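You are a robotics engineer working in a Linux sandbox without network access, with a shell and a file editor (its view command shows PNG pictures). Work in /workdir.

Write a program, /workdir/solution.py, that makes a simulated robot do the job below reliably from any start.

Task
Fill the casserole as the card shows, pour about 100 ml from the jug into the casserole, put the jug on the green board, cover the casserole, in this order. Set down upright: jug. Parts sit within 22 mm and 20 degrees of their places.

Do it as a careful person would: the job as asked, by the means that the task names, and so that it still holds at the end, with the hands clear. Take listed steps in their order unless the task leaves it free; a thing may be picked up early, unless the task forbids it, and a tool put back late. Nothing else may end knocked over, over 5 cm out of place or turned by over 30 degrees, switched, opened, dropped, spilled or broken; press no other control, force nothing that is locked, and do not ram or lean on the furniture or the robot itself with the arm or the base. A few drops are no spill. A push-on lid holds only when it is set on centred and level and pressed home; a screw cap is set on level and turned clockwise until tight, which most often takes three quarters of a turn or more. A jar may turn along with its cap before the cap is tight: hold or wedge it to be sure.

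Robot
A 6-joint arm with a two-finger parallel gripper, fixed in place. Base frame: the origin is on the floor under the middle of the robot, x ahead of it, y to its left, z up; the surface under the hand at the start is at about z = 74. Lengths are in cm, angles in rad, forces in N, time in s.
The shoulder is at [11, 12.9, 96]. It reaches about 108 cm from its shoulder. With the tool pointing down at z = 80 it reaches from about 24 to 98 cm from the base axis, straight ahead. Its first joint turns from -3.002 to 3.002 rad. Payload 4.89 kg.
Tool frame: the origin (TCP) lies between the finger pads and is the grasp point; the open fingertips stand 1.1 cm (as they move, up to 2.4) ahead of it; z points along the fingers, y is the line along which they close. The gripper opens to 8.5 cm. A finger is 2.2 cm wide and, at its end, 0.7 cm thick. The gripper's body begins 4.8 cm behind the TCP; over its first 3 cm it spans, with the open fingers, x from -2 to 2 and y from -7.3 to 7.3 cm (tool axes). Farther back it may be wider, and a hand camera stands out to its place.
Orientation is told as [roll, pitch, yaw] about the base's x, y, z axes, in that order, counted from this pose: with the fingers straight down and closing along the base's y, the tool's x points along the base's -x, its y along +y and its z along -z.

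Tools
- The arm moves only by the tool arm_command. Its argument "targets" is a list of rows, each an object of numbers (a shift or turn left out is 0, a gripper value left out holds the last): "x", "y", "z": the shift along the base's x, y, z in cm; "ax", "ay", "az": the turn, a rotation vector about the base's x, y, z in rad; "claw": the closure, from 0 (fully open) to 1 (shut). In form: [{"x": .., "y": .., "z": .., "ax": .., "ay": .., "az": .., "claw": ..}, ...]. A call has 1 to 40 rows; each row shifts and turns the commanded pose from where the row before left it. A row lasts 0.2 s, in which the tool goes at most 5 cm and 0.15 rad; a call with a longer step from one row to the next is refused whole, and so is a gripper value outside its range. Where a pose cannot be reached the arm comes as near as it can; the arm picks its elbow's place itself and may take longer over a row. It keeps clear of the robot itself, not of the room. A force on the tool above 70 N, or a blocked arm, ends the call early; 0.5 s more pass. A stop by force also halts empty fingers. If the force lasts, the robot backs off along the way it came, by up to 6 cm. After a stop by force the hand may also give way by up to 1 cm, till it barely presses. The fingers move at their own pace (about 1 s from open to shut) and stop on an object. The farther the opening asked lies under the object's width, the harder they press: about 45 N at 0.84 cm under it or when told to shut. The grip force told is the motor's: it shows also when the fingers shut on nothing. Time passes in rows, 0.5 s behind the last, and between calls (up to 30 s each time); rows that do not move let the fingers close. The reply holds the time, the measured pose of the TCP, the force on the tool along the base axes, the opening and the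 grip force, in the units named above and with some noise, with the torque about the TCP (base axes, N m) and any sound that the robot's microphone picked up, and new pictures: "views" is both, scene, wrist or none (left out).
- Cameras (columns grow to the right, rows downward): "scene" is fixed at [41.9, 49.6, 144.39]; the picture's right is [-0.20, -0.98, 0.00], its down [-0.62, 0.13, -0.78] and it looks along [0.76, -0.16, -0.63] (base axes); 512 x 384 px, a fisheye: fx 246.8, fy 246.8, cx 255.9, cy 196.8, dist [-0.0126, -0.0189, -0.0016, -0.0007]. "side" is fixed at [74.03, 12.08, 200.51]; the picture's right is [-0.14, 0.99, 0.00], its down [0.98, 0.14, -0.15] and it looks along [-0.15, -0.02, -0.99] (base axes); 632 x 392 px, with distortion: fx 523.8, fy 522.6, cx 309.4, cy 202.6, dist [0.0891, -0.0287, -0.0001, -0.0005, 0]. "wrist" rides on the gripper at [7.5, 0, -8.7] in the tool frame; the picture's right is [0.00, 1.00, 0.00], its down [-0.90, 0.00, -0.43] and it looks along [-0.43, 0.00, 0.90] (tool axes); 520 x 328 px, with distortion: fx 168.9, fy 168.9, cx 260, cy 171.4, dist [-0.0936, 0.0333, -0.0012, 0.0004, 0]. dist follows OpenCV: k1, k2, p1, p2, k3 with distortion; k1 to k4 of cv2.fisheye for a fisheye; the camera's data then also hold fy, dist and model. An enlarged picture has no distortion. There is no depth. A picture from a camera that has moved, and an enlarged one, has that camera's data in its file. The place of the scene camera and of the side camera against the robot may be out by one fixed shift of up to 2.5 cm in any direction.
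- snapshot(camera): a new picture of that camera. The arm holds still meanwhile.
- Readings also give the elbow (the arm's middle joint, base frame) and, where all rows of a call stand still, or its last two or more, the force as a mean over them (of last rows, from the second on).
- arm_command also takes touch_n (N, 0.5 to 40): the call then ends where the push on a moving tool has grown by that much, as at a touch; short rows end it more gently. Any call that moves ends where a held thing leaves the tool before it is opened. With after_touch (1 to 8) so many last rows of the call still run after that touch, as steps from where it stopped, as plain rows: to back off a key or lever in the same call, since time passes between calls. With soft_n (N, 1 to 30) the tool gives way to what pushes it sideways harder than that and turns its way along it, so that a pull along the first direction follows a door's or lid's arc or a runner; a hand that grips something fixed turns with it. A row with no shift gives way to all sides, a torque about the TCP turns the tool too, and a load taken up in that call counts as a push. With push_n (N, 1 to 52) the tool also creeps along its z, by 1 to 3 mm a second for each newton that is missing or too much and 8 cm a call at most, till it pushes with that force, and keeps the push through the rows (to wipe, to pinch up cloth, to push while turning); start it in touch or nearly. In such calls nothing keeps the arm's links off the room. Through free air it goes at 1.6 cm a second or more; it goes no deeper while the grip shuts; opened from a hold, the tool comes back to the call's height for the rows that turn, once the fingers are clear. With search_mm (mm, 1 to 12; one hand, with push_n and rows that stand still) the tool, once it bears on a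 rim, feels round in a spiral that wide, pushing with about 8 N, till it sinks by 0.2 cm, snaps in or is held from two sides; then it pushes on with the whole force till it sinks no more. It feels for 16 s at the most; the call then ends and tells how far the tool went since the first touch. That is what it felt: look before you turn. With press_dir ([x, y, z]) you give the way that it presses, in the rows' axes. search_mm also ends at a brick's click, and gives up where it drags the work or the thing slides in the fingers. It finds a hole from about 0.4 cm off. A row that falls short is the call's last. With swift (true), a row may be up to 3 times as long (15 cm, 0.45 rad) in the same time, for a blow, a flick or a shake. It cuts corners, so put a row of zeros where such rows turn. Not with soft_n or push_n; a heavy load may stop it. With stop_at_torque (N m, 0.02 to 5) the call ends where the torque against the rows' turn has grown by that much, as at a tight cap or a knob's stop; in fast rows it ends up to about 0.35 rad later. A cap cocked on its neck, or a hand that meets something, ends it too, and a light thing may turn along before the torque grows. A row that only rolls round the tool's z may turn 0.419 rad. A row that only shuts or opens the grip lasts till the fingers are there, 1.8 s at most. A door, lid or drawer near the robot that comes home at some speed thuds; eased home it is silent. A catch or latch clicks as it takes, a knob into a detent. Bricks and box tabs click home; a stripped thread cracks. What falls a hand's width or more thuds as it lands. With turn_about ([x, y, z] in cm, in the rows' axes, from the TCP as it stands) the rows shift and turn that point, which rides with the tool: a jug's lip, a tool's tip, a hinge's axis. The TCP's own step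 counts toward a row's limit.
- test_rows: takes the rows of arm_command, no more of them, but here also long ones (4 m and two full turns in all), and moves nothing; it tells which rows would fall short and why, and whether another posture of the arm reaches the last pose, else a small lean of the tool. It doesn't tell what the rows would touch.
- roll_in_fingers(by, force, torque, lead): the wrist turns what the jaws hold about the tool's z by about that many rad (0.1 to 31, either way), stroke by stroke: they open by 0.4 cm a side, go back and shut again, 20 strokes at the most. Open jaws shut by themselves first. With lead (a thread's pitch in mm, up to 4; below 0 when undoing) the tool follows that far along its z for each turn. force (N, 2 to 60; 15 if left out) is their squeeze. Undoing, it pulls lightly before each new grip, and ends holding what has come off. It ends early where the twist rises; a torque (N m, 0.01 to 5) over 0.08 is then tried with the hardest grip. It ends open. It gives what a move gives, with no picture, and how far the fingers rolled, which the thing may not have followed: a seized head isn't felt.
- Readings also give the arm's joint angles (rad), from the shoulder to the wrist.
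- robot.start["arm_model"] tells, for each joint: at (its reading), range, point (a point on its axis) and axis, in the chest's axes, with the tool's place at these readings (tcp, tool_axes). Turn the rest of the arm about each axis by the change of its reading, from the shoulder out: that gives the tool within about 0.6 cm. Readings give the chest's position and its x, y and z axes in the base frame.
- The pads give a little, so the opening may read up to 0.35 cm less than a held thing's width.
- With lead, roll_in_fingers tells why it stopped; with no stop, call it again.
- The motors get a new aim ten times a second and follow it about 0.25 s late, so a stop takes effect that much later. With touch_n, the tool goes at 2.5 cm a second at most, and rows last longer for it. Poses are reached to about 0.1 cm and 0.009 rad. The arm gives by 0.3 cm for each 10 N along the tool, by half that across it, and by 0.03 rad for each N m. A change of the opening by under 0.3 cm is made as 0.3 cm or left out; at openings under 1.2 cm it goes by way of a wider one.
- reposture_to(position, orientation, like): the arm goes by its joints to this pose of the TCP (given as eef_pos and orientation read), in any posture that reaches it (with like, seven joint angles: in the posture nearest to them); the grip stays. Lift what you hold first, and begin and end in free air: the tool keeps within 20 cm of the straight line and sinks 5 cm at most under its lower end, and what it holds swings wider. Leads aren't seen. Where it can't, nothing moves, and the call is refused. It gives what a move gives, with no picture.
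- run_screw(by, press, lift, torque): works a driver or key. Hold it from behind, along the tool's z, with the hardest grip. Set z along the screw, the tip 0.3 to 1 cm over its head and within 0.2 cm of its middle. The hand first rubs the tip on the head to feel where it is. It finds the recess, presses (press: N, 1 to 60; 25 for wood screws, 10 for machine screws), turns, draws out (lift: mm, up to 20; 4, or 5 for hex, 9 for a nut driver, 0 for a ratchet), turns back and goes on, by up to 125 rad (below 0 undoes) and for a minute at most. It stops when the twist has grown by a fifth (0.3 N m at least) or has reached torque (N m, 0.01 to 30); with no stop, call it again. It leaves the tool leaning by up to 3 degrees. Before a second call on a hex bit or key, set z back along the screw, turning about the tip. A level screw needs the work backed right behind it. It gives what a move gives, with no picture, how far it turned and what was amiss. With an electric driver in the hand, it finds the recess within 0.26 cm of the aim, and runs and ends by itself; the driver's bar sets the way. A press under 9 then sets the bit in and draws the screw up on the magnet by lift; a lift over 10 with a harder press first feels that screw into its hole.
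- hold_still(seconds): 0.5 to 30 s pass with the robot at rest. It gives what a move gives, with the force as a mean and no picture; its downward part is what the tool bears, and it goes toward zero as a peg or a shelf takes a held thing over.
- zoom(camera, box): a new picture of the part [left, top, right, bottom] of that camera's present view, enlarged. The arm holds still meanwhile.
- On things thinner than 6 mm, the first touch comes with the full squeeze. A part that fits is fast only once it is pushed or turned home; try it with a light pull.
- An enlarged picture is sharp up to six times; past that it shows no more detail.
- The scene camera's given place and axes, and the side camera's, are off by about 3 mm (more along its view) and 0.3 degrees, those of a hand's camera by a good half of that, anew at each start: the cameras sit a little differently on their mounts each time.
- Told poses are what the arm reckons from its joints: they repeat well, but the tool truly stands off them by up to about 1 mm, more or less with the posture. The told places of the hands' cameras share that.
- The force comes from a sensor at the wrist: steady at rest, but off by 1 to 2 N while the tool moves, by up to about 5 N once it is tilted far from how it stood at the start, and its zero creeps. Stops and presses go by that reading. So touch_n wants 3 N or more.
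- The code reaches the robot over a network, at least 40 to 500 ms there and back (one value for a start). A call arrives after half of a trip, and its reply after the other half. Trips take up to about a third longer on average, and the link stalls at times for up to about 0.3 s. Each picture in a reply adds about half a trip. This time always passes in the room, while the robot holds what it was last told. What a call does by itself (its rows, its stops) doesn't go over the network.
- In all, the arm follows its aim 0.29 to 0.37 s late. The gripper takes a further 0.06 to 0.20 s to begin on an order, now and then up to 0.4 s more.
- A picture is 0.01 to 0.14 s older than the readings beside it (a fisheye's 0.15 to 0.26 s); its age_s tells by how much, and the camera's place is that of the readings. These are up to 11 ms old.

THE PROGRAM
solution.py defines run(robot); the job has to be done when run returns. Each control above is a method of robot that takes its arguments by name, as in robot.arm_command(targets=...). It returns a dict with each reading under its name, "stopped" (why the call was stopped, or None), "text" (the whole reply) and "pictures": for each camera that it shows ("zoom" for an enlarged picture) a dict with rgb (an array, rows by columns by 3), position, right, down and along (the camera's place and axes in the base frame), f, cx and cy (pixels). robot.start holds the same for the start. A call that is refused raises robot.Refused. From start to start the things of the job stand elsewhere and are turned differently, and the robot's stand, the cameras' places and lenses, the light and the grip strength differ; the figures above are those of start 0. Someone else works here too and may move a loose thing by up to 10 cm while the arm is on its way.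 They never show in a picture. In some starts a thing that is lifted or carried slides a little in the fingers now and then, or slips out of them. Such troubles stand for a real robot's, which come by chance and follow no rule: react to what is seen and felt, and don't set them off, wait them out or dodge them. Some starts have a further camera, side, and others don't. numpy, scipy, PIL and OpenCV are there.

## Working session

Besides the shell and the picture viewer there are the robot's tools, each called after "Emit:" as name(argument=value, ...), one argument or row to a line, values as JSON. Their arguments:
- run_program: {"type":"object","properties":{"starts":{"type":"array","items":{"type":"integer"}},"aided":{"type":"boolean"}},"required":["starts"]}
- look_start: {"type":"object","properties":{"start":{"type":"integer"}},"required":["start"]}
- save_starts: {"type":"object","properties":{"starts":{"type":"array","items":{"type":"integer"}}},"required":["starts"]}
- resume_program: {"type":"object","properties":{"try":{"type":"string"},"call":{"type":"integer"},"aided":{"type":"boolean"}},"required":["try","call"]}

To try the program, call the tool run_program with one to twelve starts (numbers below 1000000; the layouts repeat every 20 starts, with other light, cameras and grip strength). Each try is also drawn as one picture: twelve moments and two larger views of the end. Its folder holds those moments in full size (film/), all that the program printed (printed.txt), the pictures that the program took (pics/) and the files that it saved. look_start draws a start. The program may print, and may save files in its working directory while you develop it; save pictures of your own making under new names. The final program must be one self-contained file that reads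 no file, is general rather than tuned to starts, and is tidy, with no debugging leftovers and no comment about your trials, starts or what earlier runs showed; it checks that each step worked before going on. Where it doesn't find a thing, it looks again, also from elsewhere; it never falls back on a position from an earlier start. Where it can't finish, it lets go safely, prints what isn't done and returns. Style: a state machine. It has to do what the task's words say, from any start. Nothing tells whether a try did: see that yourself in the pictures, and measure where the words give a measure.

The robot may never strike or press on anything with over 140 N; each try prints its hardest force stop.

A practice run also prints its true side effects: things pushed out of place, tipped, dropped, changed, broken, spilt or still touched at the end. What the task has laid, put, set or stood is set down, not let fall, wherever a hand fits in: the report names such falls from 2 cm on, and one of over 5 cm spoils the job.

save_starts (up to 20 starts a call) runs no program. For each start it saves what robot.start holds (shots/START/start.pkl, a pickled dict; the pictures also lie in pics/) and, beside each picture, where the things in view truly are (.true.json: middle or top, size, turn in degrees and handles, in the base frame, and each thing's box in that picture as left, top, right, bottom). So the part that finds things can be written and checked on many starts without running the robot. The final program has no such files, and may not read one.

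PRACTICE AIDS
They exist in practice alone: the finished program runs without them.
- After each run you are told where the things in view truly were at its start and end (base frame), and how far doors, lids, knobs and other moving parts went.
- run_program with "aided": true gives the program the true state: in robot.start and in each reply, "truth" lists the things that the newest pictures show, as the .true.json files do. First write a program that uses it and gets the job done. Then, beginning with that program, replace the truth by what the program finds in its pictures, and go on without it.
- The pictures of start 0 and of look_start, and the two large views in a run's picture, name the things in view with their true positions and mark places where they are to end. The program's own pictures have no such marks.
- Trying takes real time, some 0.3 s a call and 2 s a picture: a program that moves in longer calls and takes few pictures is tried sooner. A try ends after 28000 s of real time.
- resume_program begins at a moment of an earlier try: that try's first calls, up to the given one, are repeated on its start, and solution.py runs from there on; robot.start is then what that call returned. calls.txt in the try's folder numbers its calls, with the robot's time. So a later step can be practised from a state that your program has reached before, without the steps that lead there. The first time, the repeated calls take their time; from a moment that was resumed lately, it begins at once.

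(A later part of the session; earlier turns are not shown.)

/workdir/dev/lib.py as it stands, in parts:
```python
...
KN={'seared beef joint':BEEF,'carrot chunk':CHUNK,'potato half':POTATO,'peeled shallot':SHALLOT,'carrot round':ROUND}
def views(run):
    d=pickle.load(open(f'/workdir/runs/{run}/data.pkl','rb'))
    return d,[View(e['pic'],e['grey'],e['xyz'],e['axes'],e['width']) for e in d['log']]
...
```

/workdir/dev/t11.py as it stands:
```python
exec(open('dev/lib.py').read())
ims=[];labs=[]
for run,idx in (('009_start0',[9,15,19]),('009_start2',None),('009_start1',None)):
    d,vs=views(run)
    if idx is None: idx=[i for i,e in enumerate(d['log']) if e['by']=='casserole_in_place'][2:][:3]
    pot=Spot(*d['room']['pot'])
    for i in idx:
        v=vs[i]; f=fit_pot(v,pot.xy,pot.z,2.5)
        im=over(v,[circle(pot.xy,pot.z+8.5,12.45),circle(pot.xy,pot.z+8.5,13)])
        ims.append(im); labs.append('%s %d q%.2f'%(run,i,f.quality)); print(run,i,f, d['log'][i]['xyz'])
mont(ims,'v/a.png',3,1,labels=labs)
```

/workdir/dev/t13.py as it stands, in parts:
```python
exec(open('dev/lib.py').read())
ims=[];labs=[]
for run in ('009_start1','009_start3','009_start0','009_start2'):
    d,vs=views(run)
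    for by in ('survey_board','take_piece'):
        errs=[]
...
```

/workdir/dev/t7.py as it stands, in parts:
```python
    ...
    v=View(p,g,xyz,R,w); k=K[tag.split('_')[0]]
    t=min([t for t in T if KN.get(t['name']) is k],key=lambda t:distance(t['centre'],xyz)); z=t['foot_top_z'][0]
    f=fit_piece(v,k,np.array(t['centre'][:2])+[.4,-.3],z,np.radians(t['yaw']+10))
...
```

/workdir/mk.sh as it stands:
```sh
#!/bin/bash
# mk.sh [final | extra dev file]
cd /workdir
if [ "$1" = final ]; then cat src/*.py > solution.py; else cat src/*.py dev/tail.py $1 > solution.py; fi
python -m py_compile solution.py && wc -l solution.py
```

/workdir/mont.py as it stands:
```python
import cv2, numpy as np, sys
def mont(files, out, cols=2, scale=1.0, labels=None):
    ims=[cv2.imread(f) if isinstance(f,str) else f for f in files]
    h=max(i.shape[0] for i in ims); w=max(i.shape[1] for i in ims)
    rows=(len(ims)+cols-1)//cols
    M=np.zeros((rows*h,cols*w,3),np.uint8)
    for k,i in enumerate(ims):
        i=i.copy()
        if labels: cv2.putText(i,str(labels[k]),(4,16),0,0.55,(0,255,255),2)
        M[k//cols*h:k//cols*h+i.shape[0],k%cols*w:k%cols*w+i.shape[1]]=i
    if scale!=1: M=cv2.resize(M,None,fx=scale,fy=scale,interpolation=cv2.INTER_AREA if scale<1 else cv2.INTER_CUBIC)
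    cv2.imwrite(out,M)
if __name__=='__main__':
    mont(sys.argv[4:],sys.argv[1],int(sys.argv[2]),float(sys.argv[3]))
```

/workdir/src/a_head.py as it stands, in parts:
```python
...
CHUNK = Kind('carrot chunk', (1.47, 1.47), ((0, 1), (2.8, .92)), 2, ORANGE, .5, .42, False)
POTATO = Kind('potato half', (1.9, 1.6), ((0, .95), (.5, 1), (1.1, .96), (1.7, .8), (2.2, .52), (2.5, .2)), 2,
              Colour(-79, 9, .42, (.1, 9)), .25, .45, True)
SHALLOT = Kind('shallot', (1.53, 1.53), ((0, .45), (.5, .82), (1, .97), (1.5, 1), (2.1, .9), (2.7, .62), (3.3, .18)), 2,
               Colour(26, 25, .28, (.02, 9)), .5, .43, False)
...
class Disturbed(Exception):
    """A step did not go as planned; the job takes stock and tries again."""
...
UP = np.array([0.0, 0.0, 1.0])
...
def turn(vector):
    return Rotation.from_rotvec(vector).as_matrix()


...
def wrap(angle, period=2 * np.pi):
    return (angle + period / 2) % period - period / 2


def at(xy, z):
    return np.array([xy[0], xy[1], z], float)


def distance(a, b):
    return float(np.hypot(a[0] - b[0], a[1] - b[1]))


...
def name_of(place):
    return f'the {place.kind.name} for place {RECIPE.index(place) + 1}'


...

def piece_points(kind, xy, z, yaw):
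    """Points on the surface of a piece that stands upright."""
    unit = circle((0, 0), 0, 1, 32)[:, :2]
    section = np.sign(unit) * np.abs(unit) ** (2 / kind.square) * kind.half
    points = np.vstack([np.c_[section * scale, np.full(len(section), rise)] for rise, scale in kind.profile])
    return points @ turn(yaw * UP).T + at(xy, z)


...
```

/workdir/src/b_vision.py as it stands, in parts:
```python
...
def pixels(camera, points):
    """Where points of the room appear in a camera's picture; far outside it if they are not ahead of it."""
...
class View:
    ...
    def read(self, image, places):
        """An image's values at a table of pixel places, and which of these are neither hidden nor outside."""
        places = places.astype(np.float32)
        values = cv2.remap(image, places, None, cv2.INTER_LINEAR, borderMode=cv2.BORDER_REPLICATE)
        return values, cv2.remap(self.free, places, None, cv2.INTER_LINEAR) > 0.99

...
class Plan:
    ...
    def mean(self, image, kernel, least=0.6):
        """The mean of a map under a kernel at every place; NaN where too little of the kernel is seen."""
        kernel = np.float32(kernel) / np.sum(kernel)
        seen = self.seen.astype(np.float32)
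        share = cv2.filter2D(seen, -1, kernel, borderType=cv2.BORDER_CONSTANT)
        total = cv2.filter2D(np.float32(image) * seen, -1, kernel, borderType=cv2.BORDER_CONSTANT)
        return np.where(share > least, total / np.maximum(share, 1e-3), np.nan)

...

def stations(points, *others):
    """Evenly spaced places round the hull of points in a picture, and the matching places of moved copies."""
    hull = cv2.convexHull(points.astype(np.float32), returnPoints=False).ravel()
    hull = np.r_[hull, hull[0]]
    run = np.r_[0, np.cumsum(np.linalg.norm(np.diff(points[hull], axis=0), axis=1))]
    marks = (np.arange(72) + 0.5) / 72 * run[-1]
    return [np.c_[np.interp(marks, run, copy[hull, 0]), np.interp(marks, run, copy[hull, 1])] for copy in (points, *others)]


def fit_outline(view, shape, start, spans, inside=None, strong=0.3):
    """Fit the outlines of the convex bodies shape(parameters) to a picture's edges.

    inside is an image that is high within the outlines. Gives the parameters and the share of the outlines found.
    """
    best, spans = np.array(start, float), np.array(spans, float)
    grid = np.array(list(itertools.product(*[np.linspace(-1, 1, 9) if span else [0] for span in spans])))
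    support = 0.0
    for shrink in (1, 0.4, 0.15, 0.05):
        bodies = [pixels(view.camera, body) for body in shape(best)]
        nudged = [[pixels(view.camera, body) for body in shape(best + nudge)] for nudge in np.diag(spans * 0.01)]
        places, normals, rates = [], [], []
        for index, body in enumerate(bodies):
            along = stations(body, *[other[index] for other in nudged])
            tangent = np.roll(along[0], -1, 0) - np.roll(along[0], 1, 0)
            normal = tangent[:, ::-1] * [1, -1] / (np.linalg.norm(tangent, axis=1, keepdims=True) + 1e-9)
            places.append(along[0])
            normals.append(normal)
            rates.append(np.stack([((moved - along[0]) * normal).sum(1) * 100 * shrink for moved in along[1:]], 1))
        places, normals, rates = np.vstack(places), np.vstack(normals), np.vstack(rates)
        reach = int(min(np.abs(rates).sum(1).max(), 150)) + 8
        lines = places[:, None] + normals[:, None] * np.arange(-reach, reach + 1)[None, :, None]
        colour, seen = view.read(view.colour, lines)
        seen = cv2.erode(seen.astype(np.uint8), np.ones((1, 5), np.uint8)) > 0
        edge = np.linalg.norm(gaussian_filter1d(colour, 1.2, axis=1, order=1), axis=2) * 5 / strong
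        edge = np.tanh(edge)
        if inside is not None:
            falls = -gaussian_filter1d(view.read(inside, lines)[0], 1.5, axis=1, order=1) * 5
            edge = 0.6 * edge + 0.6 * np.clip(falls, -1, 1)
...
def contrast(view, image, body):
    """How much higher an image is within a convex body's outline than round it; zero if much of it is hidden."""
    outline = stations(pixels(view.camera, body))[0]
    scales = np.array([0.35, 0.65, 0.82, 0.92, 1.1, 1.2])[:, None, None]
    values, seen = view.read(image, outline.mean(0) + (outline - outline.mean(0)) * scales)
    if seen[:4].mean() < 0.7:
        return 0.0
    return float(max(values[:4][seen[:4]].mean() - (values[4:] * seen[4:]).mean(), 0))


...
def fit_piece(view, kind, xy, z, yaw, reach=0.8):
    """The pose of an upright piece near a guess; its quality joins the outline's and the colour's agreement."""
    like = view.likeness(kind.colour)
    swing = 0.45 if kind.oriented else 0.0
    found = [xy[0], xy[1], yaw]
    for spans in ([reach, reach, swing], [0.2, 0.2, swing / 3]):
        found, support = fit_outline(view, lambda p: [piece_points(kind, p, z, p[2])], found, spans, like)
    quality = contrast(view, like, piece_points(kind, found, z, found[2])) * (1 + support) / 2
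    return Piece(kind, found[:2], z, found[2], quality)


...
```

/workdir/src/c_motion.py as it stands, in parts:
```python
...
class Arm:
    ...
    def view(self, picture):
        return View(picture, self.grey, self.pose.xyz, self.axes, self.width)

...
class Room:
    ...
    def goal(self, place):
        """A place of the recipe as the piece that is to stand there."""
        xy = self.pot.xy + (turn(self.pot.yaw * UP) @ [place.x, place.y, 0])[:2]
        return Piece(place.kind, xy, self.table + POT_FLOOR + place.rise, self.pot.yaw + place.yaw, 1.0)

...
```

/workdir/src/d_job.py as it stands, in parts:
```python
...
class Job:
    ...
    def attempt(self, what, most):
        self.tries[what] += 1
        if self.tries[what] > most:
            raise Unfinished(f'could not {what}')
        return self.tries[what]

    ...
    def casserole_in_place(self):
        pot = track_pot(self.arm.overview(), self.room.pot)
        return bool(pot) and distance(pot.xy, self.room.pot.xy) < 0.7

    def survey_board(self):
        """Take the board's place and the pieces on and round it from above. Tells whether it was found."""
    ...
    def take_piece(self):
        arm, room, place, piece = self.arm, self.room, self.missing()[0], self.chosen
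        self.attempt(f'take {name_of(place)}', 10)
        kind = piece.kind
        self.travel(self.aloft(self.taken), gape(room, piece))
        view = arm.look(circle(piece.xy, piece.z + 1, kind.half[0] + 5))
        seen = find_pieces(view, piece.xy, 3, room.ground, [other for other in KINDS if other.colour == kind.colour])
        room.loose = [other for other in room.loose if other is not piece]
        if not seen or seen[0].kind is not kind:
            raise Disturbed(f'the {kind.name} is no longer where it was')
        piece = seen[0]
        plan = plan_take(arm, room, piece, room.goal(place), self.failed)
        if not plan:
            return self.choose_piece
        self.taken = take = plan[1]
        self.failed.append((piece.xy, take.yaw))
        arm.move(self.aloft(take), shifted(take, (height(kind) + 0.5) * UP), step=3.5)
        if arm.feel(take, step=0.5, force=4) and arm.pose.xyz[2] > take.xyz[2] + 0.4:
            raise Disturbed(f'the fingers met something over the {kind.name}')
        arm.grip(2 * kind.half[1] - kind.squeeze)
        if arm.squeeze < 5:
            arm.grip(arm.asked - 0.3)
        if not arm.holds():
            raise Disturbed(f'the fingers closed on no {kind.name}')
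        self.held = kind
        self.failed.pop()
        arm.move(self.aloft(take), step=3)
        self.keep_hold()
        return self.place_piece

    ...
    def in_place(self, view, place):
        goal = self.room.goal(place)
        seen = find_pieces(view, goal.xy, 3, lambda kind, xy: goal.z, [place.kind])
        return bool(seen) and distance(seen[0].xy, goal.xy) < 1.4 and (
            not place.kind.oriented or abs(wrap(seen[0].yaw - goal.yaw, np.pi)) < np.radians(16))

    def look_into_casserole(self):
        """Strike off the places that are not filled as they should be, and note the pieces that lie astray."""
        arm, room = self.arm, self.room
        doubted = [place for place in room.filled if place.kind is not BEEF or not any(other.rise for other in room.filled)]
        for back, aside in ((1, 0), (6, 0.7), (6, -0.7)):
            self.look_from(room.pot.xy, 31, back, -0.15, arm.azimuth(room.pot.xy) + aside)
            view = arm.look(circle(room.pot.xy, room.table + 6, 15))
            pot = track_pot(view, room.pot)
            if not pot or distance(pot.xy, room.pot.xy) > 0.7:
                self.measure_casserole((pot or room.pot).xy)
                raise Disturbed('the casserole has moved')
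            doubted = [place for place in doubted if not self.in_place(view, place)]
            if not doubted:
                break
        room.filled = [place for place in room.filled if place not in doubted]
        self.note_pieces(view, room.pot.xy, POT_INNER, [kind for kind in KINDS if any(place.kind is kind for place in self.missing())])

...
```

View /workdir/v/a.png

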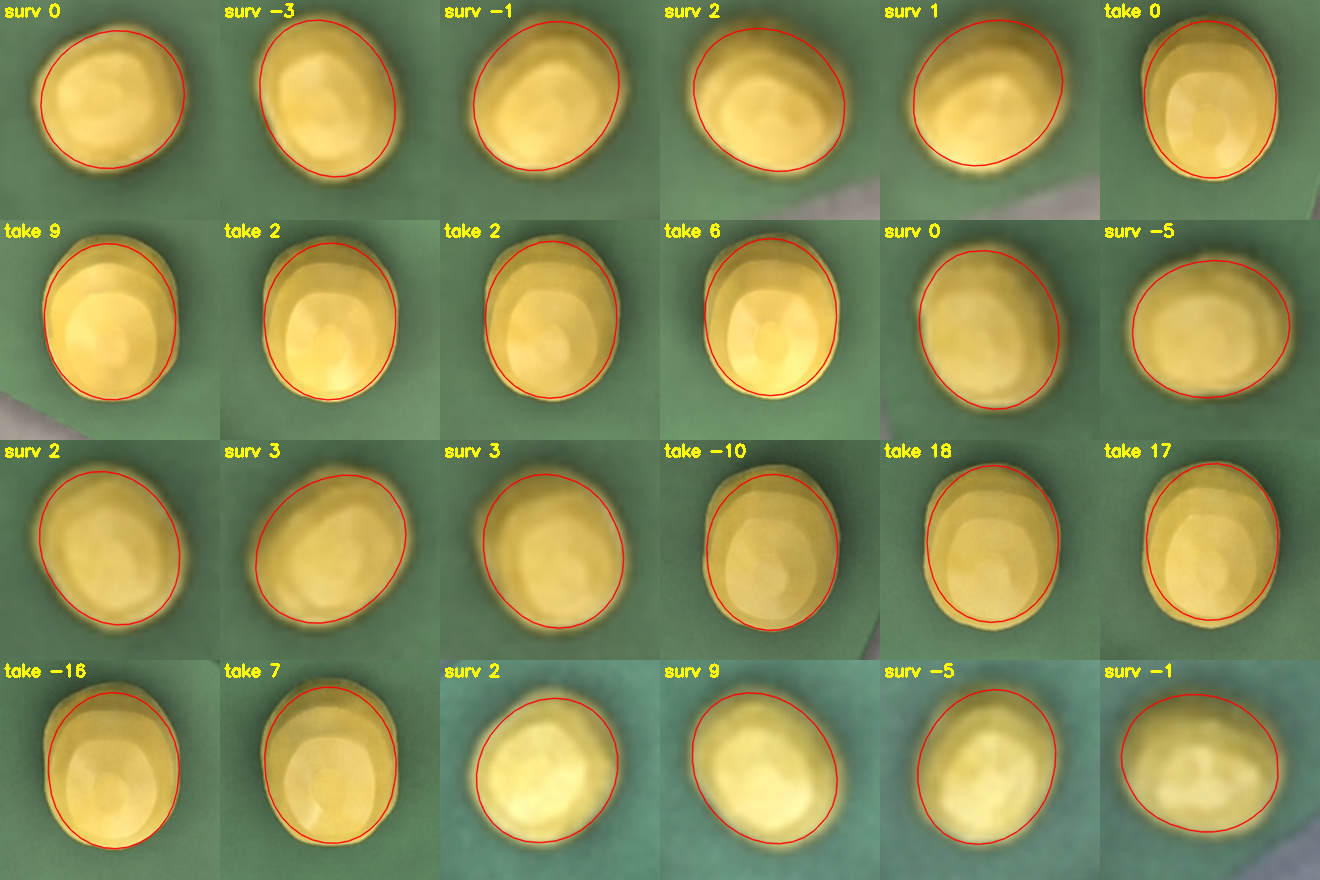

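```bash
cd /workdir && cat > dev/t14.py <<'E'
exec(open('dev/lib.py').read())
from scipy.optimize import least_squares
def edge_pts(v,kind,xy,z,yaw):
    o=stations(pixels(v.camera,piece_points(kind,xy,z,yaw)))[0]
    t=np.roll(o,-1,0)-np.roll(o,1,0); n=t[:,::-1]*[1,-1]/np.linalg.norm(t,axis=1,keepdims=True)
    R=int(np.ptp(o,axis=0).min()*0.14)+3
    lines=o[:,None]+n[:,None]*np.arange(-R,R+.1,.25)[None,:,None]
    c,seen=v.read(v.colour,lines)
    rgb=v.read(v.camera['rgb'].astype(np.float32),lines)[0]
    f=rgb[...,0]-rgb[...,1]
    e=-gaussian_filter1d(f,4,axis=1,order=1)
    k=e.argmax(1); ok=seen.all(1)
    return lines[np.arange(len(o)),k][ok]
data={k:[] for k in KN.values()}
for run in ('009_start1','009_start3','009_start0','009_start2'):
    d,vs=views(run)
    for i,e in enumerate(d['log']):
        if e['by']!='take_piece': continue
        for t in e['truth']:
            k=KN.get(t['name'])
            if k and t['foot_top_z'][0]==74.8 and t['tilt']<3 and distance(t['centre'],e['xyz'])<7:
                p=fit_piece(vs[i],k,t['centre'][:2],74.8,np.radians(t['yaw']))
                if p.quality>.6:
                    pts=edge_pts(vs[i],k,p.xy,74.8,np.radians(t['yaw']))
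                    if len(pts)>66: data[k].append((vs[i],p.xy,np.radians(t['yaw']),pts))
for k,D in data.items():
    if not D: continue
    def mk(q): return k._replace(half=(q[0],q[1] if k.oriented else q[0]),square=q[2] if k.oriented else 2,profile=tuple((h,s) for (h,_),s in zip(k.profile,q[3:])))
    def res(q):
        kk=mk(q); out=[]
        for v,xy,yaw,pts in D:
            P=pixels(v.camera,piece_points(kk,xy,74.8,yaw)); ang=np.linspace(0,2*np.pi,36,endpoint=False); U=np.c_[np.cos(ang),np.sin(ang)]
            sc=v.camera['f']/np.linalg.norm(v.eye-at(xy,76))
            r=((P@U.T).max(0)-np.sort(pts@U.T,0)[-2])/sc
            r-=U@np.linalg.lstsq(U,r,rcond=None)[0]
            out.append(r)
        return np.r_[np.concatenate(out),.3*(q[3:]-[s for _,s in k.profile]),3*(q[3:].max()-1)]
    q0=np.r_[k.half,k.square,[s for _,s in k.profile]]
    s=least_squares(res,q0,loss='soft_l1',f_scale=.03,diff_step=1e-3)
    print(k.name,len(D),'rms %.3f -> %.3f'%(res(q0).std(),res(s.x).std()),'mean0 %.3f'%res(q0).mean(),s.x)
E
python dev/t14.py
```

```text
beef joint 8 rms 0.084 -> 0.069 mean0 -0.008 [4.98 2.58 3.56 0.9  0.98 1.   0.87]
carrot chunk 19 rms 0.038 -> 0.036 mean0 -0.043 [ 1.49 14.38 -6.87  1.    0.95]
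potato half 15 rms 0.038 -> 0.027 mean0 -0.120 [1.97 1.66 2.22 0.97 1.   0.97 0.86 0.52 0.2 ]
shallot 11 rms 0.044 -> 0.037 mean0 -0.058 [1.54 1.8  2.08 0.45 0.85 0.92 0.98 1.   0.62 0.18]
carrot round 1 rms 0.039 -> 0.028 mean0 -0.028 [1.88 1.66 1.42 0.95 1.  ]
```

```bash
cd /workdir && python - <<'E'
p='src/b_vision.py'; s=open(p).read()
a=s.index("def stations("); b=s.index("def fit_outline(")
s=s[:a]+'''def stations(view, points, *others):
    """Evenly spaced places on the part of the points' hull that lies in a view.

    Gives the outward normals there, the places, and the matching places of moved copies; None if too little is in view.
    """
    hull = cv2.convexHull(points.astype(np.float32), returnPoints=False).ravel()
    after = np.roll(hull, -1)
    within = ((points > 0) & (points < view.free.shape[::-1])).all(1)
    lengths = np.linalg.norm(points[after] - points[hull], axis=1) * (within[hull] & within[after])
    if np.mean(lengths > 0) < 0.25:
        return None
    steps = np.interp((np.arange(72) + 0.5) / 72 * lengths.sum(), np.r_[0, np.cumsum(lengths)], np.arange(len(hull) + 1))
    side, part = steps.astype(int), (steps % 1)[:, None]
    normals = (points[after] - points[hull])[side, ::-1] * [1, -1] / np.maximum(lengths[side, None], 1e-9)
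    return [normals] + [copy[hull[side]] * (1 - part) + copy[after[side]] * part for copy in (points, *others)]


'''+s[b:]
old=s[s.index("        places, normals, rates = [], [], []\n"):s.index("        reach = int(min(np.abs(rates)")]
s=s.replace(old,'''        outlines = [stations(view, *copies) for copies in zip(bodies, *nudged)]
        if not all(outlines):
            return best, 0.0
        normals, places, *moved = [np.vstack(parts) for parts in zip(*outlines)]
        rates = np.stack([((copy - places) * normals).sum(1) * 100 * shrink for copy in moved], 1)
''')
s=s.replace('''    outline = stations(pixels(view.camera, body))[0]
''','''    found = stations(view, pixels(view.camera, body))
    if not found:
        return 0.0
    outline = found[1]
''')
s=s.replace('''    found = [xy[0], xy[1], yaw]
    for spans in ([reach, reach, swing], [0.2, 0.2, swing / 3]):
        found, support = fit_outline(view, lambda p: [piece_points(kind, p, z, p[2])], found, spans, like)
''','''    found = [xy[0], xy[1], yaw, 1.0]
    for spans in ([reach, reach, swing, 0], [0.2, 0.2, swing / 2, 0.04]):
        found, support = fit_outline(view, lambda p: [piece_points(kind, p, z, p[2], p[3])], found, spans, like)
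''')
open(p,'w').write(s)
p='src/a_head.py'; s=open(p).read()
s=s.replace("(1.9, 1.6), ((0, .95), (.5, 1), (1.1, .96), (1.7, .8), (2.2, .52), (2.5, .2)), 2,","(1.92, 1.62), ((0, .97), (.5, 1), (1.1, .97), (1.7, .85), (2.2, .52), (2.5, .2)), 2.25,")
s=s.replace("(.1, 9)), .25, .45, True)","(.1, 9)), .25, .49, True)")
s=s.replace("((0, .45), (.5, .82), (1, .97), (1.5, 1), (2.1, .9), (2.7, .62), (3.3, .18))","((0, .45), (.5, .83), (1, .95), (1.5, 1), (2.1, .96), (2.7, .62), (3.3, .18))")
s=s.replace("def piece_points(kind, xy, z, yaw):","def piece_points(kind, xy, z, yaw, size=1.0):")
s=s.replace("return points @ turn(yaw * UP).T + at(xy, z)","return size * points @ turn(yaw * UP).T + at(xy, z)")
open(p,'w').write(s)
E
python dev/t13.py | head -8; python dev/t11.py
```

```text
009_start1 survey_board [2, 0, 2, 5, 8]
009_start1 take_piece [3, -1, 2, 2, 2]
009_start3 survey_board [3, -6, 0, -1, 0]
009_start3 take_piece [0, 3, 3, 2, 0]
009_start0 survey_board [-9, 2, -2, -4, -13]
009_start0 take_piece []
009_start2 survey_board [1, 1, 3, 5, 0]
009_start2 take_piece []
009_start0 9 Spot(xy=array([69.12, 12.49]), z=np.float64(74.02760659072862), yaw=None, quality=1.0) [72.44 12.14 87.98]
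009_start0 15 Spot(xy=array([69.28, 12.62]), z=np.float64(74.02760659072862), yaw=np.float64(1.53588974175501), quality=0.9769230769230769) [76.91 16.36 88.05]
009_start0 19 Spot(xy=array([69.28, 12.62]), z=np.float64(74.02760659072862), yaw=np.float64(1.53588974175501), quality=0.9769230769230769) [76.77 16.47 88.04]
009_start2 12 Spot(xy=array([ 65.96, -44.93]), z=np.float64(74.0659162870245), yaw=None, quality=0.9826086956521739) [ 63.49 -42.82  88.11]
009_start2 15 Spot(xy=array([ 66.24, -45.27]), z=np.float64(74.0659162870245), yaw=np.float64(0.8115781021773633), quality=0.9212598425196851) [ 74.22 -47.29  88.11]
009_start2 19 Spot(xy=array([ 66.24, -45.27]), z=np.float64(74.0659162870245), yaw=np.float64(0.8115781021773633), quality=0.9302325581395349) [ 74.22 -47.35  88.02]
009_start1 12 Spot(xy=array([62.37, 14.  ]), z=np.float64(74.09591628702451), yaw=None, quality=0.9743589743589743) [58.88 13.08 88.1 ]
009_start1 15 Spot(xy=array([62.12, 13.75]), z=np.float64(74.09591628702451), yaw=np.float64(1.736602605734358), quality=0.8650793650793651) [68.89 19.16 88.07]
009_start1 18 Spot(xy=array([62.56, 13.69]), z=np.float64(74.09591628702451), yaw=np.float64(1.7715091907742444), quality=0.8809523809523809) [65.14 21.99 88.1 ]
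```

```bash
cd /workdir && python - <<'E'
p='src/d_job.py'; s=open(p).read()
s=s.replace("""        room.loose = [other for other in room.loose if other is not piece]
        if not seen or seen[0].kind is not kind:
            raise Disturbed(f'the {kind.name} is no longer where it was')
        piece = seen[0]
""","""        room.loose = [other for other in room.loose if other is not piece]
        piece = min(seen, key=lambda other: distance(other.xy, piece.xy), default=None)
        if not piece or distance(piece.xy, self.chosen.xy) > 1.5:
            raise Disturbed(f'the {kind.name} is no longer where it was')
        piece = piece._replace(kind=kind)
""")
s=s.replace("""        return bool(seen) and distance(seen[0].xy, goal.xy) < 1.4 and (
            not place.kind.oriented or abs(wrap(seen[0].yaw - goal.yaw, np.pi)) < np.radians(16))
""","""        return any(distance(piece.xy, goal.xy) < 1.6 for piece in seen)
""")
s=s.replace("room.pot.xy) < 0.7\n\n    def survey","room.pot.xy) < 1.0\n\n    def survey")
s=s.replace("if not pot or distance(pot.xy, room.pot.xy) > 0.7:","if not pot or distance(pot.xy, room.pot.xy) > 1.0:")
s=s.replace("self.attempt(f'take {name_of(place)}', 10)","self.attempt(f'take {name_of(place)}', 5)")
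open(p,'w').write(s)
E
./mk.sh
```

```text
1495 solution.py
```

Emit:
run_program(
  starts=[4,5,6,7,8,9,10,11],
  aided=true,
)

```text
start 4: the program ran to its end; ended at 560 s after 302 calls; force stops 0; side effects: none; picture: runs/010_start4/film.png
truly, at the start (base frame, cm): casserole middle [63.5, -53.6, 78.3], turned -138.0 degrees; seared beef joint middle [13.4, -63.2, 76.7], turned 44.0 degrees; seared beef joint middle [23.3, -54.8, 76.7], turned 38.0 degrees; carrot chunk middle [28.4, -85.6, 76.2], turned 97.0 degrees; carrot chunk middle [33.2, -81.4, 76.2], turned 44.0 degrees; carrot chunk middle [38.1, -77.3, 76.2], turned -176.0 degrees; carrot chunk middle [43.0, -73.2, 76.2], turned 93.0 degrees; carrot chunk middle [24.3, -80.8, 76.2], turned 86.0 degrees; potato half middle [20.2, -76.0, 76.0], turned 132.0 degrees; potato half middle [25.1, -71.8, 76.0], turned -138.0 degrees; potato half middle [29.9, -67.7, 76.0], turned 156.0 degrees; potato half middle [34.8, -63.6, 76.0], turned 76.0 degrees; potato half middle [38.9, -68.4, 76.0], turned 147.0 degrees; peeled shallot middle [29.2, -76.6, 76.4], turned 47.0 degrees; peeled shallot middle [34.0, -72.5, 76.4], turned 128.0 degrees; carrot round middle [15.9, -70.9, 75.4], turned 154.0 degrees
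truly, at the end (base frame, cm): casserole middle [63.5, -53.6, 78.3], turned -138.0 degrees; seared beef joint middle [66.1, -56.0, 76.4], turned 42.0 degrees; seared beef joint middle [61.3, -51.3, 76.4], turned 43.0 degrees; carrot chunk middle [71.8, -56.4, 75.9], turned 155.0 degrees; carrot chunk middle [72.1, -51.9, 75.9], turned 128.0 degrees; carrot chunk middle [66.2, -45.0, 75.9], turned 153.0 degrees; carrot chunk middle [61.6, -44.9, 75.9], turned 79.0 degrees; carrot chunk middle [70.1, -47.6, 75.9], turned 26.0 degrees; potato half middle [61.0, -62.3, 75.8], turned 69.0 degrees; potato half middle [55.3, -55.8, 75.8], turned 12.0 degrees; potato half middle [56.9, -60.0, 75.8], turned -142.0 degrees; potato half middle [54.8, -51.1, 75.8], turned 160.0 degrees; potato half middle [65.3, -62.4, 75.8], turned 96.0 degrees; peeled shallot middle [69.4, -60.3, 76.2], turned 80.0 degrees; peeled shallot middle [57.5, -47.2, 76.2], turned 149.0 degrees; carrot round middle [63.9, -57.5, 78.9], turned -177.0 degrees
130 again: the arm did not get there (stopped in row 5: the held thing left the tool; the commanded pose is now the measured one)
290 again: the arm did not get there (stopped in row 4: the held thing left the tool; the commanded pose is now the measured one)
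Not finished: the lid is out of reach.

start 5: the program ran to its end; ended at 363 s after 210 calls; force stops 0; side effects: none; picture: runs/010_start5/film.png
truly, at the start (base frame, cm): casserole middle [67.1, 8.9, 78.3], turned -93.0 degrees; seared beef joint middle [90.8, -41.6, 76.7], turned -162.0 degrees; seared beef joint middle [78.2, -45.0, 76.7], turned -167.0 degrees; carrot chunk middle [86.9, -15.0, 76.2], turned -108.0 degrees; carrot chunk middle [80.7, -16.7, 76.2], turned -161.0 degrees; carrot chunk middle [74.5, -18.4, 76.2], turned -22.0 degrees; carrot chunk middle [68.3, -20.0, 76.2], turned -112.0 degrees; carrot chunk middle [88.5, -21.1, 76.2], turned -120.0 degrees; potato half middle [90.1, -27.2, 76.0], turned -74.0 degrees; potato half middle [84.0, -28.9, 76.0], turned 17.0 degrees; potato half middle [77.8, -30.5, 76.0], turned -49.0 degrees; potato half middle [71.6, -32.2, 76.0], turned -129.0 degrees; potato half middle [70.0, -26.1, 76.0], turned -58.0 degrees; peeled shallot middle [82.3, -22.8, 76.4], turned -158.0 degrees; peeled shallot middle [76.1, -24.4, 76.4], turned -78.0 degrees; carrot round middle [91.9, -33.7, 75.4], turned -52.0 degrees
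truly, at the end (base frame, cm): casserole middle [67.1, 8.9, 78.3], turned -93.0 degrees; seared beef joint middle [63.8, 8.6, 76.4], turned -94.0 degrees; seared beef joint middle [70.5, 8.5, 76.4], turned -92.0 degrees; carrot chunk middle [72.0, 16.2, 75.9], turned -71.0 degrees; carrot chunk middle [67.8, 17.6, 75.9], turned -62.0 degrees; carrot chunk middle [63.1, 17.1, 75.9], turned -70.0 degrees; carrot chunk middle [59.5, 13.9, 75.9], turned -127.0 degrees; carrot chunk middle [75.0, 12.8, 75.9], turned -78.0 degrees; potato half middle [74.5, 4.4, 75.8], turned -33.0 degrees; potato half middle [71.4, 1.2, 75.8], turned -58.0 degrees; potato half middle [76.0, -35.4, 76.0], turned -11.0 degrees; potato half middle [62.3, 1.2, 75.8], turned -123.0 degrees; potato half middle [67.0, 0.3, 75.8], turned -90.0 degrees; peeled shallot middle [82.3, -22.8, 76.4], turned -158.0 degrees; peeled shallot middle [76.1, -24.4, 76.4], turned -78.0 degrees; carrot round middle [91.9, -33.7, 75.4], turned -52.0 degrees
241 again: the fingers closed on no potato half
301 again: the fingers met something over the potato half
316 again: the fingers met something over the potato half
329 again: the fingers met something over the potato half
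344 again: the fingers met something over the potato half
358 again: the fingers met something over the potato half
Not finished: could not take the potato half for place 12.

start 6: the program ran to its end; ended at 650 s after 297 calls; force stops 0; side effects: none; picture: runs/010_start6/film.png
truly, at the start (base frame, cm): casserole middle [70.2, 15.5, 78.3], turned -89.0 degrees; seared beef joint middle [60.3, -38.6, 76.7], turned 175.0 degrees; seared beef joint middle [47.4, -36.9, 76.7], turned 170.0 degrees; carrot chunk middle [66.9, -12.6, 76.2], turned -131.0 degrees; carrot chunk middle [60.6, -11.7, 76.2], turned 176.0 degrees; carrot chunk middle [54.3, -10.9, 76.2], turned -45.0 degrees; carrot chunk middle [47.9, -10.0, 76.2], turned -135.0 degrees; carrot chunk middle [66.1, -18.8, 76.2], turned -142.0 degrees; potato half middle [65.2, -25.1, 76.0], turned -97.0 degrees; potato half middle [58.9, -24.2, 76.0], turned -6.0 degrees; potato half middle [52.5, -23.3, 76.0], turned -72.0 degrees; potato half middle [46.2, -22.5, 76.0], turned -152.0 degrees; potato half middle [47.1, -16.2, 76.0], turned -81.0 degrees; peeled shallot middle [59.7, -18.0, 76.4], turned 179.0 degrees; peeled shallot middle [53.4, -17.1, 76.4], turned -101.0 degrees; carrot round middle [64.3, -31.7, 75.4], turned -74.0 degrees
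truly, at the end (base frame, cm): casserole middle [70.2, 15.5, 78.3], turned -89.0 degrees; seared beef joint middle [73.4, 15.5, 76.4], turned -89.0 degrees; seared beef joint middle [66.8, 15.4, 76.4], turned -88.0 degrees; carrot chunk middle [77.7, 19.9, 75.9], turned -88.0 degrees; carrot chunk middle [69.9, 24.3, 75.9], turned -81.0 degrees; carrot chunk middle [65.6, 22.9, 75.9], turned -92.0 degrees; carrot chunk middle [62.4, 19.7, 75.9], turned -151.0 degrees; carrot chunk middle [74.4, 23.1, 75.9], turned -56.0 degrees; potato half middle [77.9, 10.9, 75.8], turned -26.0 degrees; potato half middle [74.9, 7.5, 75.8], turned -57.0 degrees; potato half middle [70.4, 6.4, 75.8], turned -88.0 degrees; potato half middle [65.9, 7.5, 75.8], turned -120.0 degrees; potato half middle [62.5, 10.7, 75.8], turned 34.0 degrees; peeled shallot middle [79.1, 15.5, 76.2], turned -163.0 degrees; peeled shallot middle [61.4, 15.1, 76.2], turned -79.0 degrees; carrot round middle [73.3, 13.1, 78.9], turned -50.0 degrees
131 again: the fingers closed on no carrot chunk
seat [0.   0.02 0.13]
Done: filled, 96 ml poured, the jug on the board, the lid on.

start 7: the program ran to its end; ended at 586 s after 287 calls; force stops 0; side effects: none; picture: runs/010_start7/film.png
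truly, at the start (base frame, cm): casserole middle [69.7, 15.0, 78.3], turned -88.0 degrees; seared beef joint middle [52.6, -20.9, 76.7], turned 25.0 degrees; seared beef joint middle [64.7, -16.0, 76.7], turned 20.0 degrees; carrot chunk middle [59.8, -46.8, 76.2], turned 79.0 degrees; carrot chunk middle [65.7, -44.4, 76.2], turned 26.0 degrees; carrot chunk middle [71.6, -42.0, 76.2], turned 165.0 degrees; carrot chunk middle [77.6, -39.6, 76.2], turned 75.0 degrees; carrot chunk middle [57.4, -40.9, 76.2], turned 67.0 degrees; potato half middle [55.0, -35.1, 76.0], turned 113.0 degrees; potato half middle [61.0, -32.7, 76.0], turned -156.0 degrees; potato half middle [66.9, -30.3, 76.0], turned 138.0 degrees; potato half middle [72.8, -27.9, 76.0], turned 58.0 degrees; potato half middle [75.2, -33.7, 76.0], turned 129.0 degrees; peeled shallot middle [63.3, -38.5, 76.4], turned 29.0 degrees; peeled shallot middle [69.3, -36.1, 76.4], turned 109.0 degrees; carrot round middle [52.5, -28.9, 75.4], turned 135.0 degrees
truly, at the end (base frame, cm): casserole middle [69.7, 15.0, 78.3], turned -88.0 degrees; seared beef joint middle [66.3, 14.9, 76.4], turned 92.0 degrees; seared beef joint middle [73.0, 15.2, 76.4], turned 93.0 degrees; carrot chunk middle [64.8, 22.6, 75.9], turned 63.0 degrees; carrot chunk middle [69.3, 24.0, 75.9], turned -27.0 degrees; carrot chunk middle [73.7, 22.9, 75.9], turned -100.0 degrees; carrot chunk middle [77.1, 19.9, 75.9], turned 136.0 degrees; carrot chunk middle [61.7, 19.2, 75.9], turned 78.0 degrees; potato half middle [62.1, 10.3, 75.8], turned -150.0 degrees; potato half middle [65.5, 6.9, 75.8], turned -120.0 degrees; potato half middle [74.5, 7.7, 75.8], turned 125.0 degrees; potato half middle [70.1, 6.1, 75.8], turned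 93.0 degrees; potato half middle [77.6, 10.9, 75.8], turned 150.0 degrees; peeled shallot middle [60.9, 14.7, 76.2], turned 65.0 degrees; peeled shallot middle [78.6, 15.5, 76.2], turned 140.0 degrees; carrot round middle [66.3, 17.3, 78.9], turned 165.0 degrees
seat [ 0.04  0.04 -0.01]
Done: filled, 98 ml poured, the jug on the board, the lid on.

start 8: the program ran to its end; ended at 612 s after 311 calls; force stops 0; side effects: none; picture: runs/010_start8/film.png
truly, at the start (base frame, cm): casserole middle [62.4, -50.6, 78.3], turned -137.0 degrees; seared beef joint middle [21.1, -53.9, 76.7], turned -15.0 degrees; seared beef joint middle [33.5, -57.9, 76.7], turned -20.0 degrees; carrot chunk middle [10.0, -78.4, 76.2], turned 39.0 degrees; carrot chunk middle [16.1, -80.4, 76.2], turned -14.0 degrees; carrot chunk middle [22.2, -82.3, 76.2], turned 125.0 degrees; carrot chunk middle [28.3, -84.3, 76.2], turned 35.0 degrees; carrot chunk middle [11.9, -72.4, 76.2], turned 28.0 degrees; potato half middle [13.8, -66.4, 76.0], turned 73.0 degrees; potato half middle [19.9, -68.4, 76.0], turned 164.0 degrees; potato half middle [26.0, -70.3, 76.0], turned 98.0 degrees; potato half middle [32.1, -72.3, 76.0], turned 18.0 degrees; potato half middle [30.2, -78.3, 76.0], turned 89.0 degrees; peeled shallot middle [18.0, -74.4, 76.4], turned -11.0 degrees; peeled shallot middle [24.1, -76.3, 76.4], turned 69.0 degrees; carrot round middle [15.9, -60.0, 75.4], turned 96.0 degrees
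truly, at the end (base frame, cm): casserole middle [62.4, -50.6, 78.3], turned -137.0 degrees; seared beef joint middle [60.0, -48.8, 76.4], turned 42.0 degrees; seared beef joint middle [64.6, -53.7, 76.4], turned 42.0 degrees; carrot chunk middle [65.2, -42.1, 75.9], turned 19.0 degrees; carrot chunk middle [69.4, -44.4, 75.9], turned -60.0 degrees; carrot chunk middle [70.7, -49.0, 75.9], turned -142.0 degrees; carrot chunk middle [70.8, -53.3, 75.9], turned 94.0 degrees; carrot chunk middle [60.4, -41.8, 75.9], turned 45.0 degrees; potato half middle [53.6, -48.2, 75.8], turned 162.0 degrees; potato half middle [53.4, -53.1, 75.8], turned -167.0 degrees; potato half middle [60.3, -59.1, 75.8], turned 68.0 degrees; potato half middle [55.8, -57.5, 75.8], turned 44.0 degrees; potato half middle [64.4, -59.3, 75.8], turned 100.0 degrees; peeled shallot middle [56.3, -44.2, 76.2], turned 23.0 degrees; peeled shallot middle [68.4, -57.1, 76.2], turned 99.0 degrees; carrot round middle [61.8, -46.6, 78.9], turned 123.0 degrees
seat [0.01 0.07 0.63]
seat [-0.02  0.06  0.37]
Done: filled, 102 ml poured, the jug on the board, the lid on.

start 9: the program ran to its end; ended at 585 s after 287 calls; force stops 0; side effects: none; picture: runs/010_start9/film.png
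truly, at the start (base frame, cm): casserole middle [61.6, -42.9, 78.3], turned -138.0 degrees; seared beef joint middle [33.2, -48.3, 76.7], turned -44.0 degrees; seared beef joint middle [42.1, -57.8, 76.7], turned -49.0 degrees; carrot chunk middle [11.5, -64.1, 76.2], turned 10.0 degrees; carrot chunk middle [15.9, -68.8, 76.2], turned -44.0 degrees; carrot chunk middle [20.2, -73.5, 76.2], turned 96.0 degrees; carrot chunk middle [24.6, -78.2, 76.2], turned 6.0 degrees; carrot chunk middle [16.2, -59.9, 76.2], turned -2.0 degrees; potato half middle [20.8, -55.6, 76.0], turned 44.0 degrees; potato half middle [25.1, -60.3, 76.0], turned 134.0 degrees; potato half middle [29.5, -65.0, 76.0], turned 69.0 degrees; potato half middle [33.8, -69.7, 76.0], turned -11.0 degrees; potato half middle [29.2, -73.9, 76.0], turned 59.0 degrees; peeled shallot middle [20.5, -64.6, 76.4], turned -41.0 degrees; peeled shallot middle [24.9, -69.2, 76.4], turned 40.0 degrees; carrot round middle [25.7, -51.0, 75.4], turned 66.0 degrees
truly, at the end (base frame, cm): casserole middle [61.6, -42.9, 78.3], turned -138.0 degrees; seared beef joint middle [59.0, -40.9, 76.4], turned 41.0 degrees; seared beef joint middle [63.5, -45.8, 76.4], turned 43.0 degrees; carrot chunk middle [64.1, -34.7, 75.9], turned -12.0 degrees; carrot chunk middle [67.9, -37.2, 75.9], turned -100.0 degrees; carrot chunk middle [70.1, -41.4, 75.9], turned -174.0 degrees; carrot chunk middle [70.0, -45.9, 75.9], turned 64.0 degrees; carrot chunk middle [59.4, -34.4, 75.9], turned 0.0 degrees; potato half middle [52.8, -40.5, 75.8], turned 158.0 degrees; potato half middle [52.5, -45.2, 75.8], turned -169.0 degrees; potato half middle [55.0, -49.3, 75.8], turned 41.0 degrees; potato half middle [58.7, -51.8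, 75.8], turned -107.0 degrees; potato half middle [63.3, -52.0, 75.8], turned 99.0 degrees; peeled shallot middle [55.4, -36.7, 76.2], turned -10.0 degrees; peeled shallot middle [67.4, -49.8, 76.2], turned 67.0 degrees; carrot round middle [60.9, -39.4, 78.9], turned 83.0 degrees
seat [ 0.09  0.02 -0.02]
Done: filled, 99 ml poured, the jug on the board, the lid on.

start 10: the program ran to its end; ended at 543 s after 288 calls; force stops 0; side effects: none; picture: runs/010_start10/film.png
truly, at the start (base frame, cm): casserole middle [64.4, 14.3, 78.3], turned -89.0 degrees; seared beef joint middle [56.6, -32.3, 76.7], turned 100.0 degrees; seared beef joint middle [55.2, -19.4, 76.7], turned 94.0 degrees; carrot chunk middle [83.5, -32.4, 76.2], turned 153.0 degrees; carrot chunk middle [82.8, -26.1, 76.2], turned 100.0 degrees; carrot chunk middle [82.1, -19.7, 76.2], turned -120.0 degrees; carrot chunk middle [81.3, -13.4, 76.2], turned 149.0 degrees; carrot chunk middle [77.2, -33.1, 76.2], turned 142.0 degrees; potato half middle [71.0, -33.8, 76.0], turned -172.0 degrees; potato half middle [70.3, -27.5, 76.0], turned -82.0 degrees; potato half middle [69.5, -21.1, 76.0], turned -148.0 degrees; potato half middle [68.8, -14.8, 76.0], turned 132.0 degrees; potato half middle [75.1, -14.1, 76.0], turned -157.0 degrees; peeled shallot middle [76.5, -26.8, 76.4], turned 103.0 degrees; peeled shallot middle [75.8, -20.4, 76.4], turned -176.0 degrees; carrot round middle [64.3, -34.6, 75.4], turned -150.0 degrees
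truly, at the end (base frame, cm): casserole middle [64.4, 14.3, 78.3], turned -89.0 degrees; seared beef joint middle [67.6, 14.5, 76.4], turned 89.0 degrees; seared beef joint middle [60.9, 14.1, 76.4], turned 91.0 degrees; carrot chunk middle [71.8, 18.7, 75.9], turned -153.0 degrees; carrot chunk middle [68.7, 21.9, 75.9], turned 179.0 degrees; carrot chunk middle [64.2, 23.1, 75.9], turned -15.0 degrees; carrot chunk middle [56.6, 18.5, 75.9], turned 99.0 degrees; carrot chunk middle [59.8, 21.8, 75.9], turned 108.0 degrees; potato half middle [72.1, 9.8, 75.8], turned 146.0 degrees; potato half middle [56.6, 9.6, 75.8], turned 30.0 degrees; potato half middle [64.5, 5.3, 75.8], turned -91.0 degrees; potato half middle [60.0, 6.3, 75.8], turned -118.0 degrees; potato half middle [68.9, 6.5, 75.8], turned 120.0 degrees; peeled shallot middle [73.3, 14.3, 76.2], turned 124.0 degrees; peeled shallot middle [55.6, 14.1, 76.2], turned -160.0 degrees; carrot round middle [67.4, 12.0, 78.9], turned -124.0 degrees
seat [0.02 0.05 0.44]
Done: filled, 97 ml poured, the jug on the board, the lid on.

start 11: the program ran to its end; ended at 81 s after 40 calls; force stops 0; side effects: none; picture: runs/010_start11/film.png
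truly, at the start (base frame, cm): casserole middle [64.0, 19.6, 78.3], turned -93.0 degrees; seared beef joint middle [35.7, -20.4, 76.7], turned 91.0 degrees; seared beef joint middle [36.1, -7.5, 76.7], turned 86.0 degrees; carrot chunk middle [62.2, -24.5, 76.2], turned 145.0 degrees; carrot chunk middle [62.5, -18.1, 76.2], turned 91.0 degrees; carrot chunk middle [62.7, -11.7, 76.2], turned -129.0 degrees; carrot chunk middle [62.9, -5.3, 76.2], turned 141.0 degrees; carrot chunk middle [55.9, -24.3, 76.2], turned 133.0 degrees; potato half middle [49.6, -24.0, 76.0], turned 179.0 degrees; potato half middle [49.9, -17.6, 76.0], turned -90.0 degrees; potato half middle [50.1, -11.3, 76.0], turned -156.0 degrees; potato half middle [50.3, -4.9, 76.0], turned 124.0 degrees; potato half middle [56.6, -5.1, 76.0], turned -165.0 degrees; peeled shallot middle [56.2, -17.9, 76.4], turned 95.0 degrees; peeled shallot middle [56.4, -11.5, 76.4], turned 175.0 degrees; carrot round middle [42.9, -23.8, 75.4], turned -159.0 degrees
truly, at the end (base frame, cm): casserole middle [64.0, 19.6, 78.3], turned -93.0 degrees; seared beef joint middle [67.4, 19.9, 76.4], turned 86.0 degrees; seared beef joint middle [36.1, -7.5, 76.7], turned 86.0 degrees; carrot chunk middle [62.2, -24.5, 76.2], turned 145.0 degrees; carrot chunk middle [62.5, -18.1, 76.2], turned 91.0 degrees; carrot chunk middle [62.7, -11.7, 76.2], turned -129.0 degrees; carrot chunk middle [62.9, -5.3, 76.2], turned 141.0 degrees; carrot chunk middle [55.9, -24.3, 76.2], turned 133.0 degrees; potato half middle [49.6, -24.0, 76.0], turned 179.0 degrees; potato half middle [49.9, -17.6, 76.0], turned -90.0 degrees; potato half middle [50.1, -11.3, 76.0], turned -156.0 degrees; potato half middle [50.3, -4.9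, 76.0], turned 124.0 degrees; potato half middle [56.6, -5.1, 76.0], turned -165.0 degrees; peeled shallot middle [56.2, -17.9, 76.4], turned 95.0 degrees; peeled shallot middle [56.4, -11.5, 76.4], turned 175.0 degrees; carrot round middle [42.9, -23.8, 75.4], turned -159.0 degrees
Not finished: could not find the beef joint for place 2.
```

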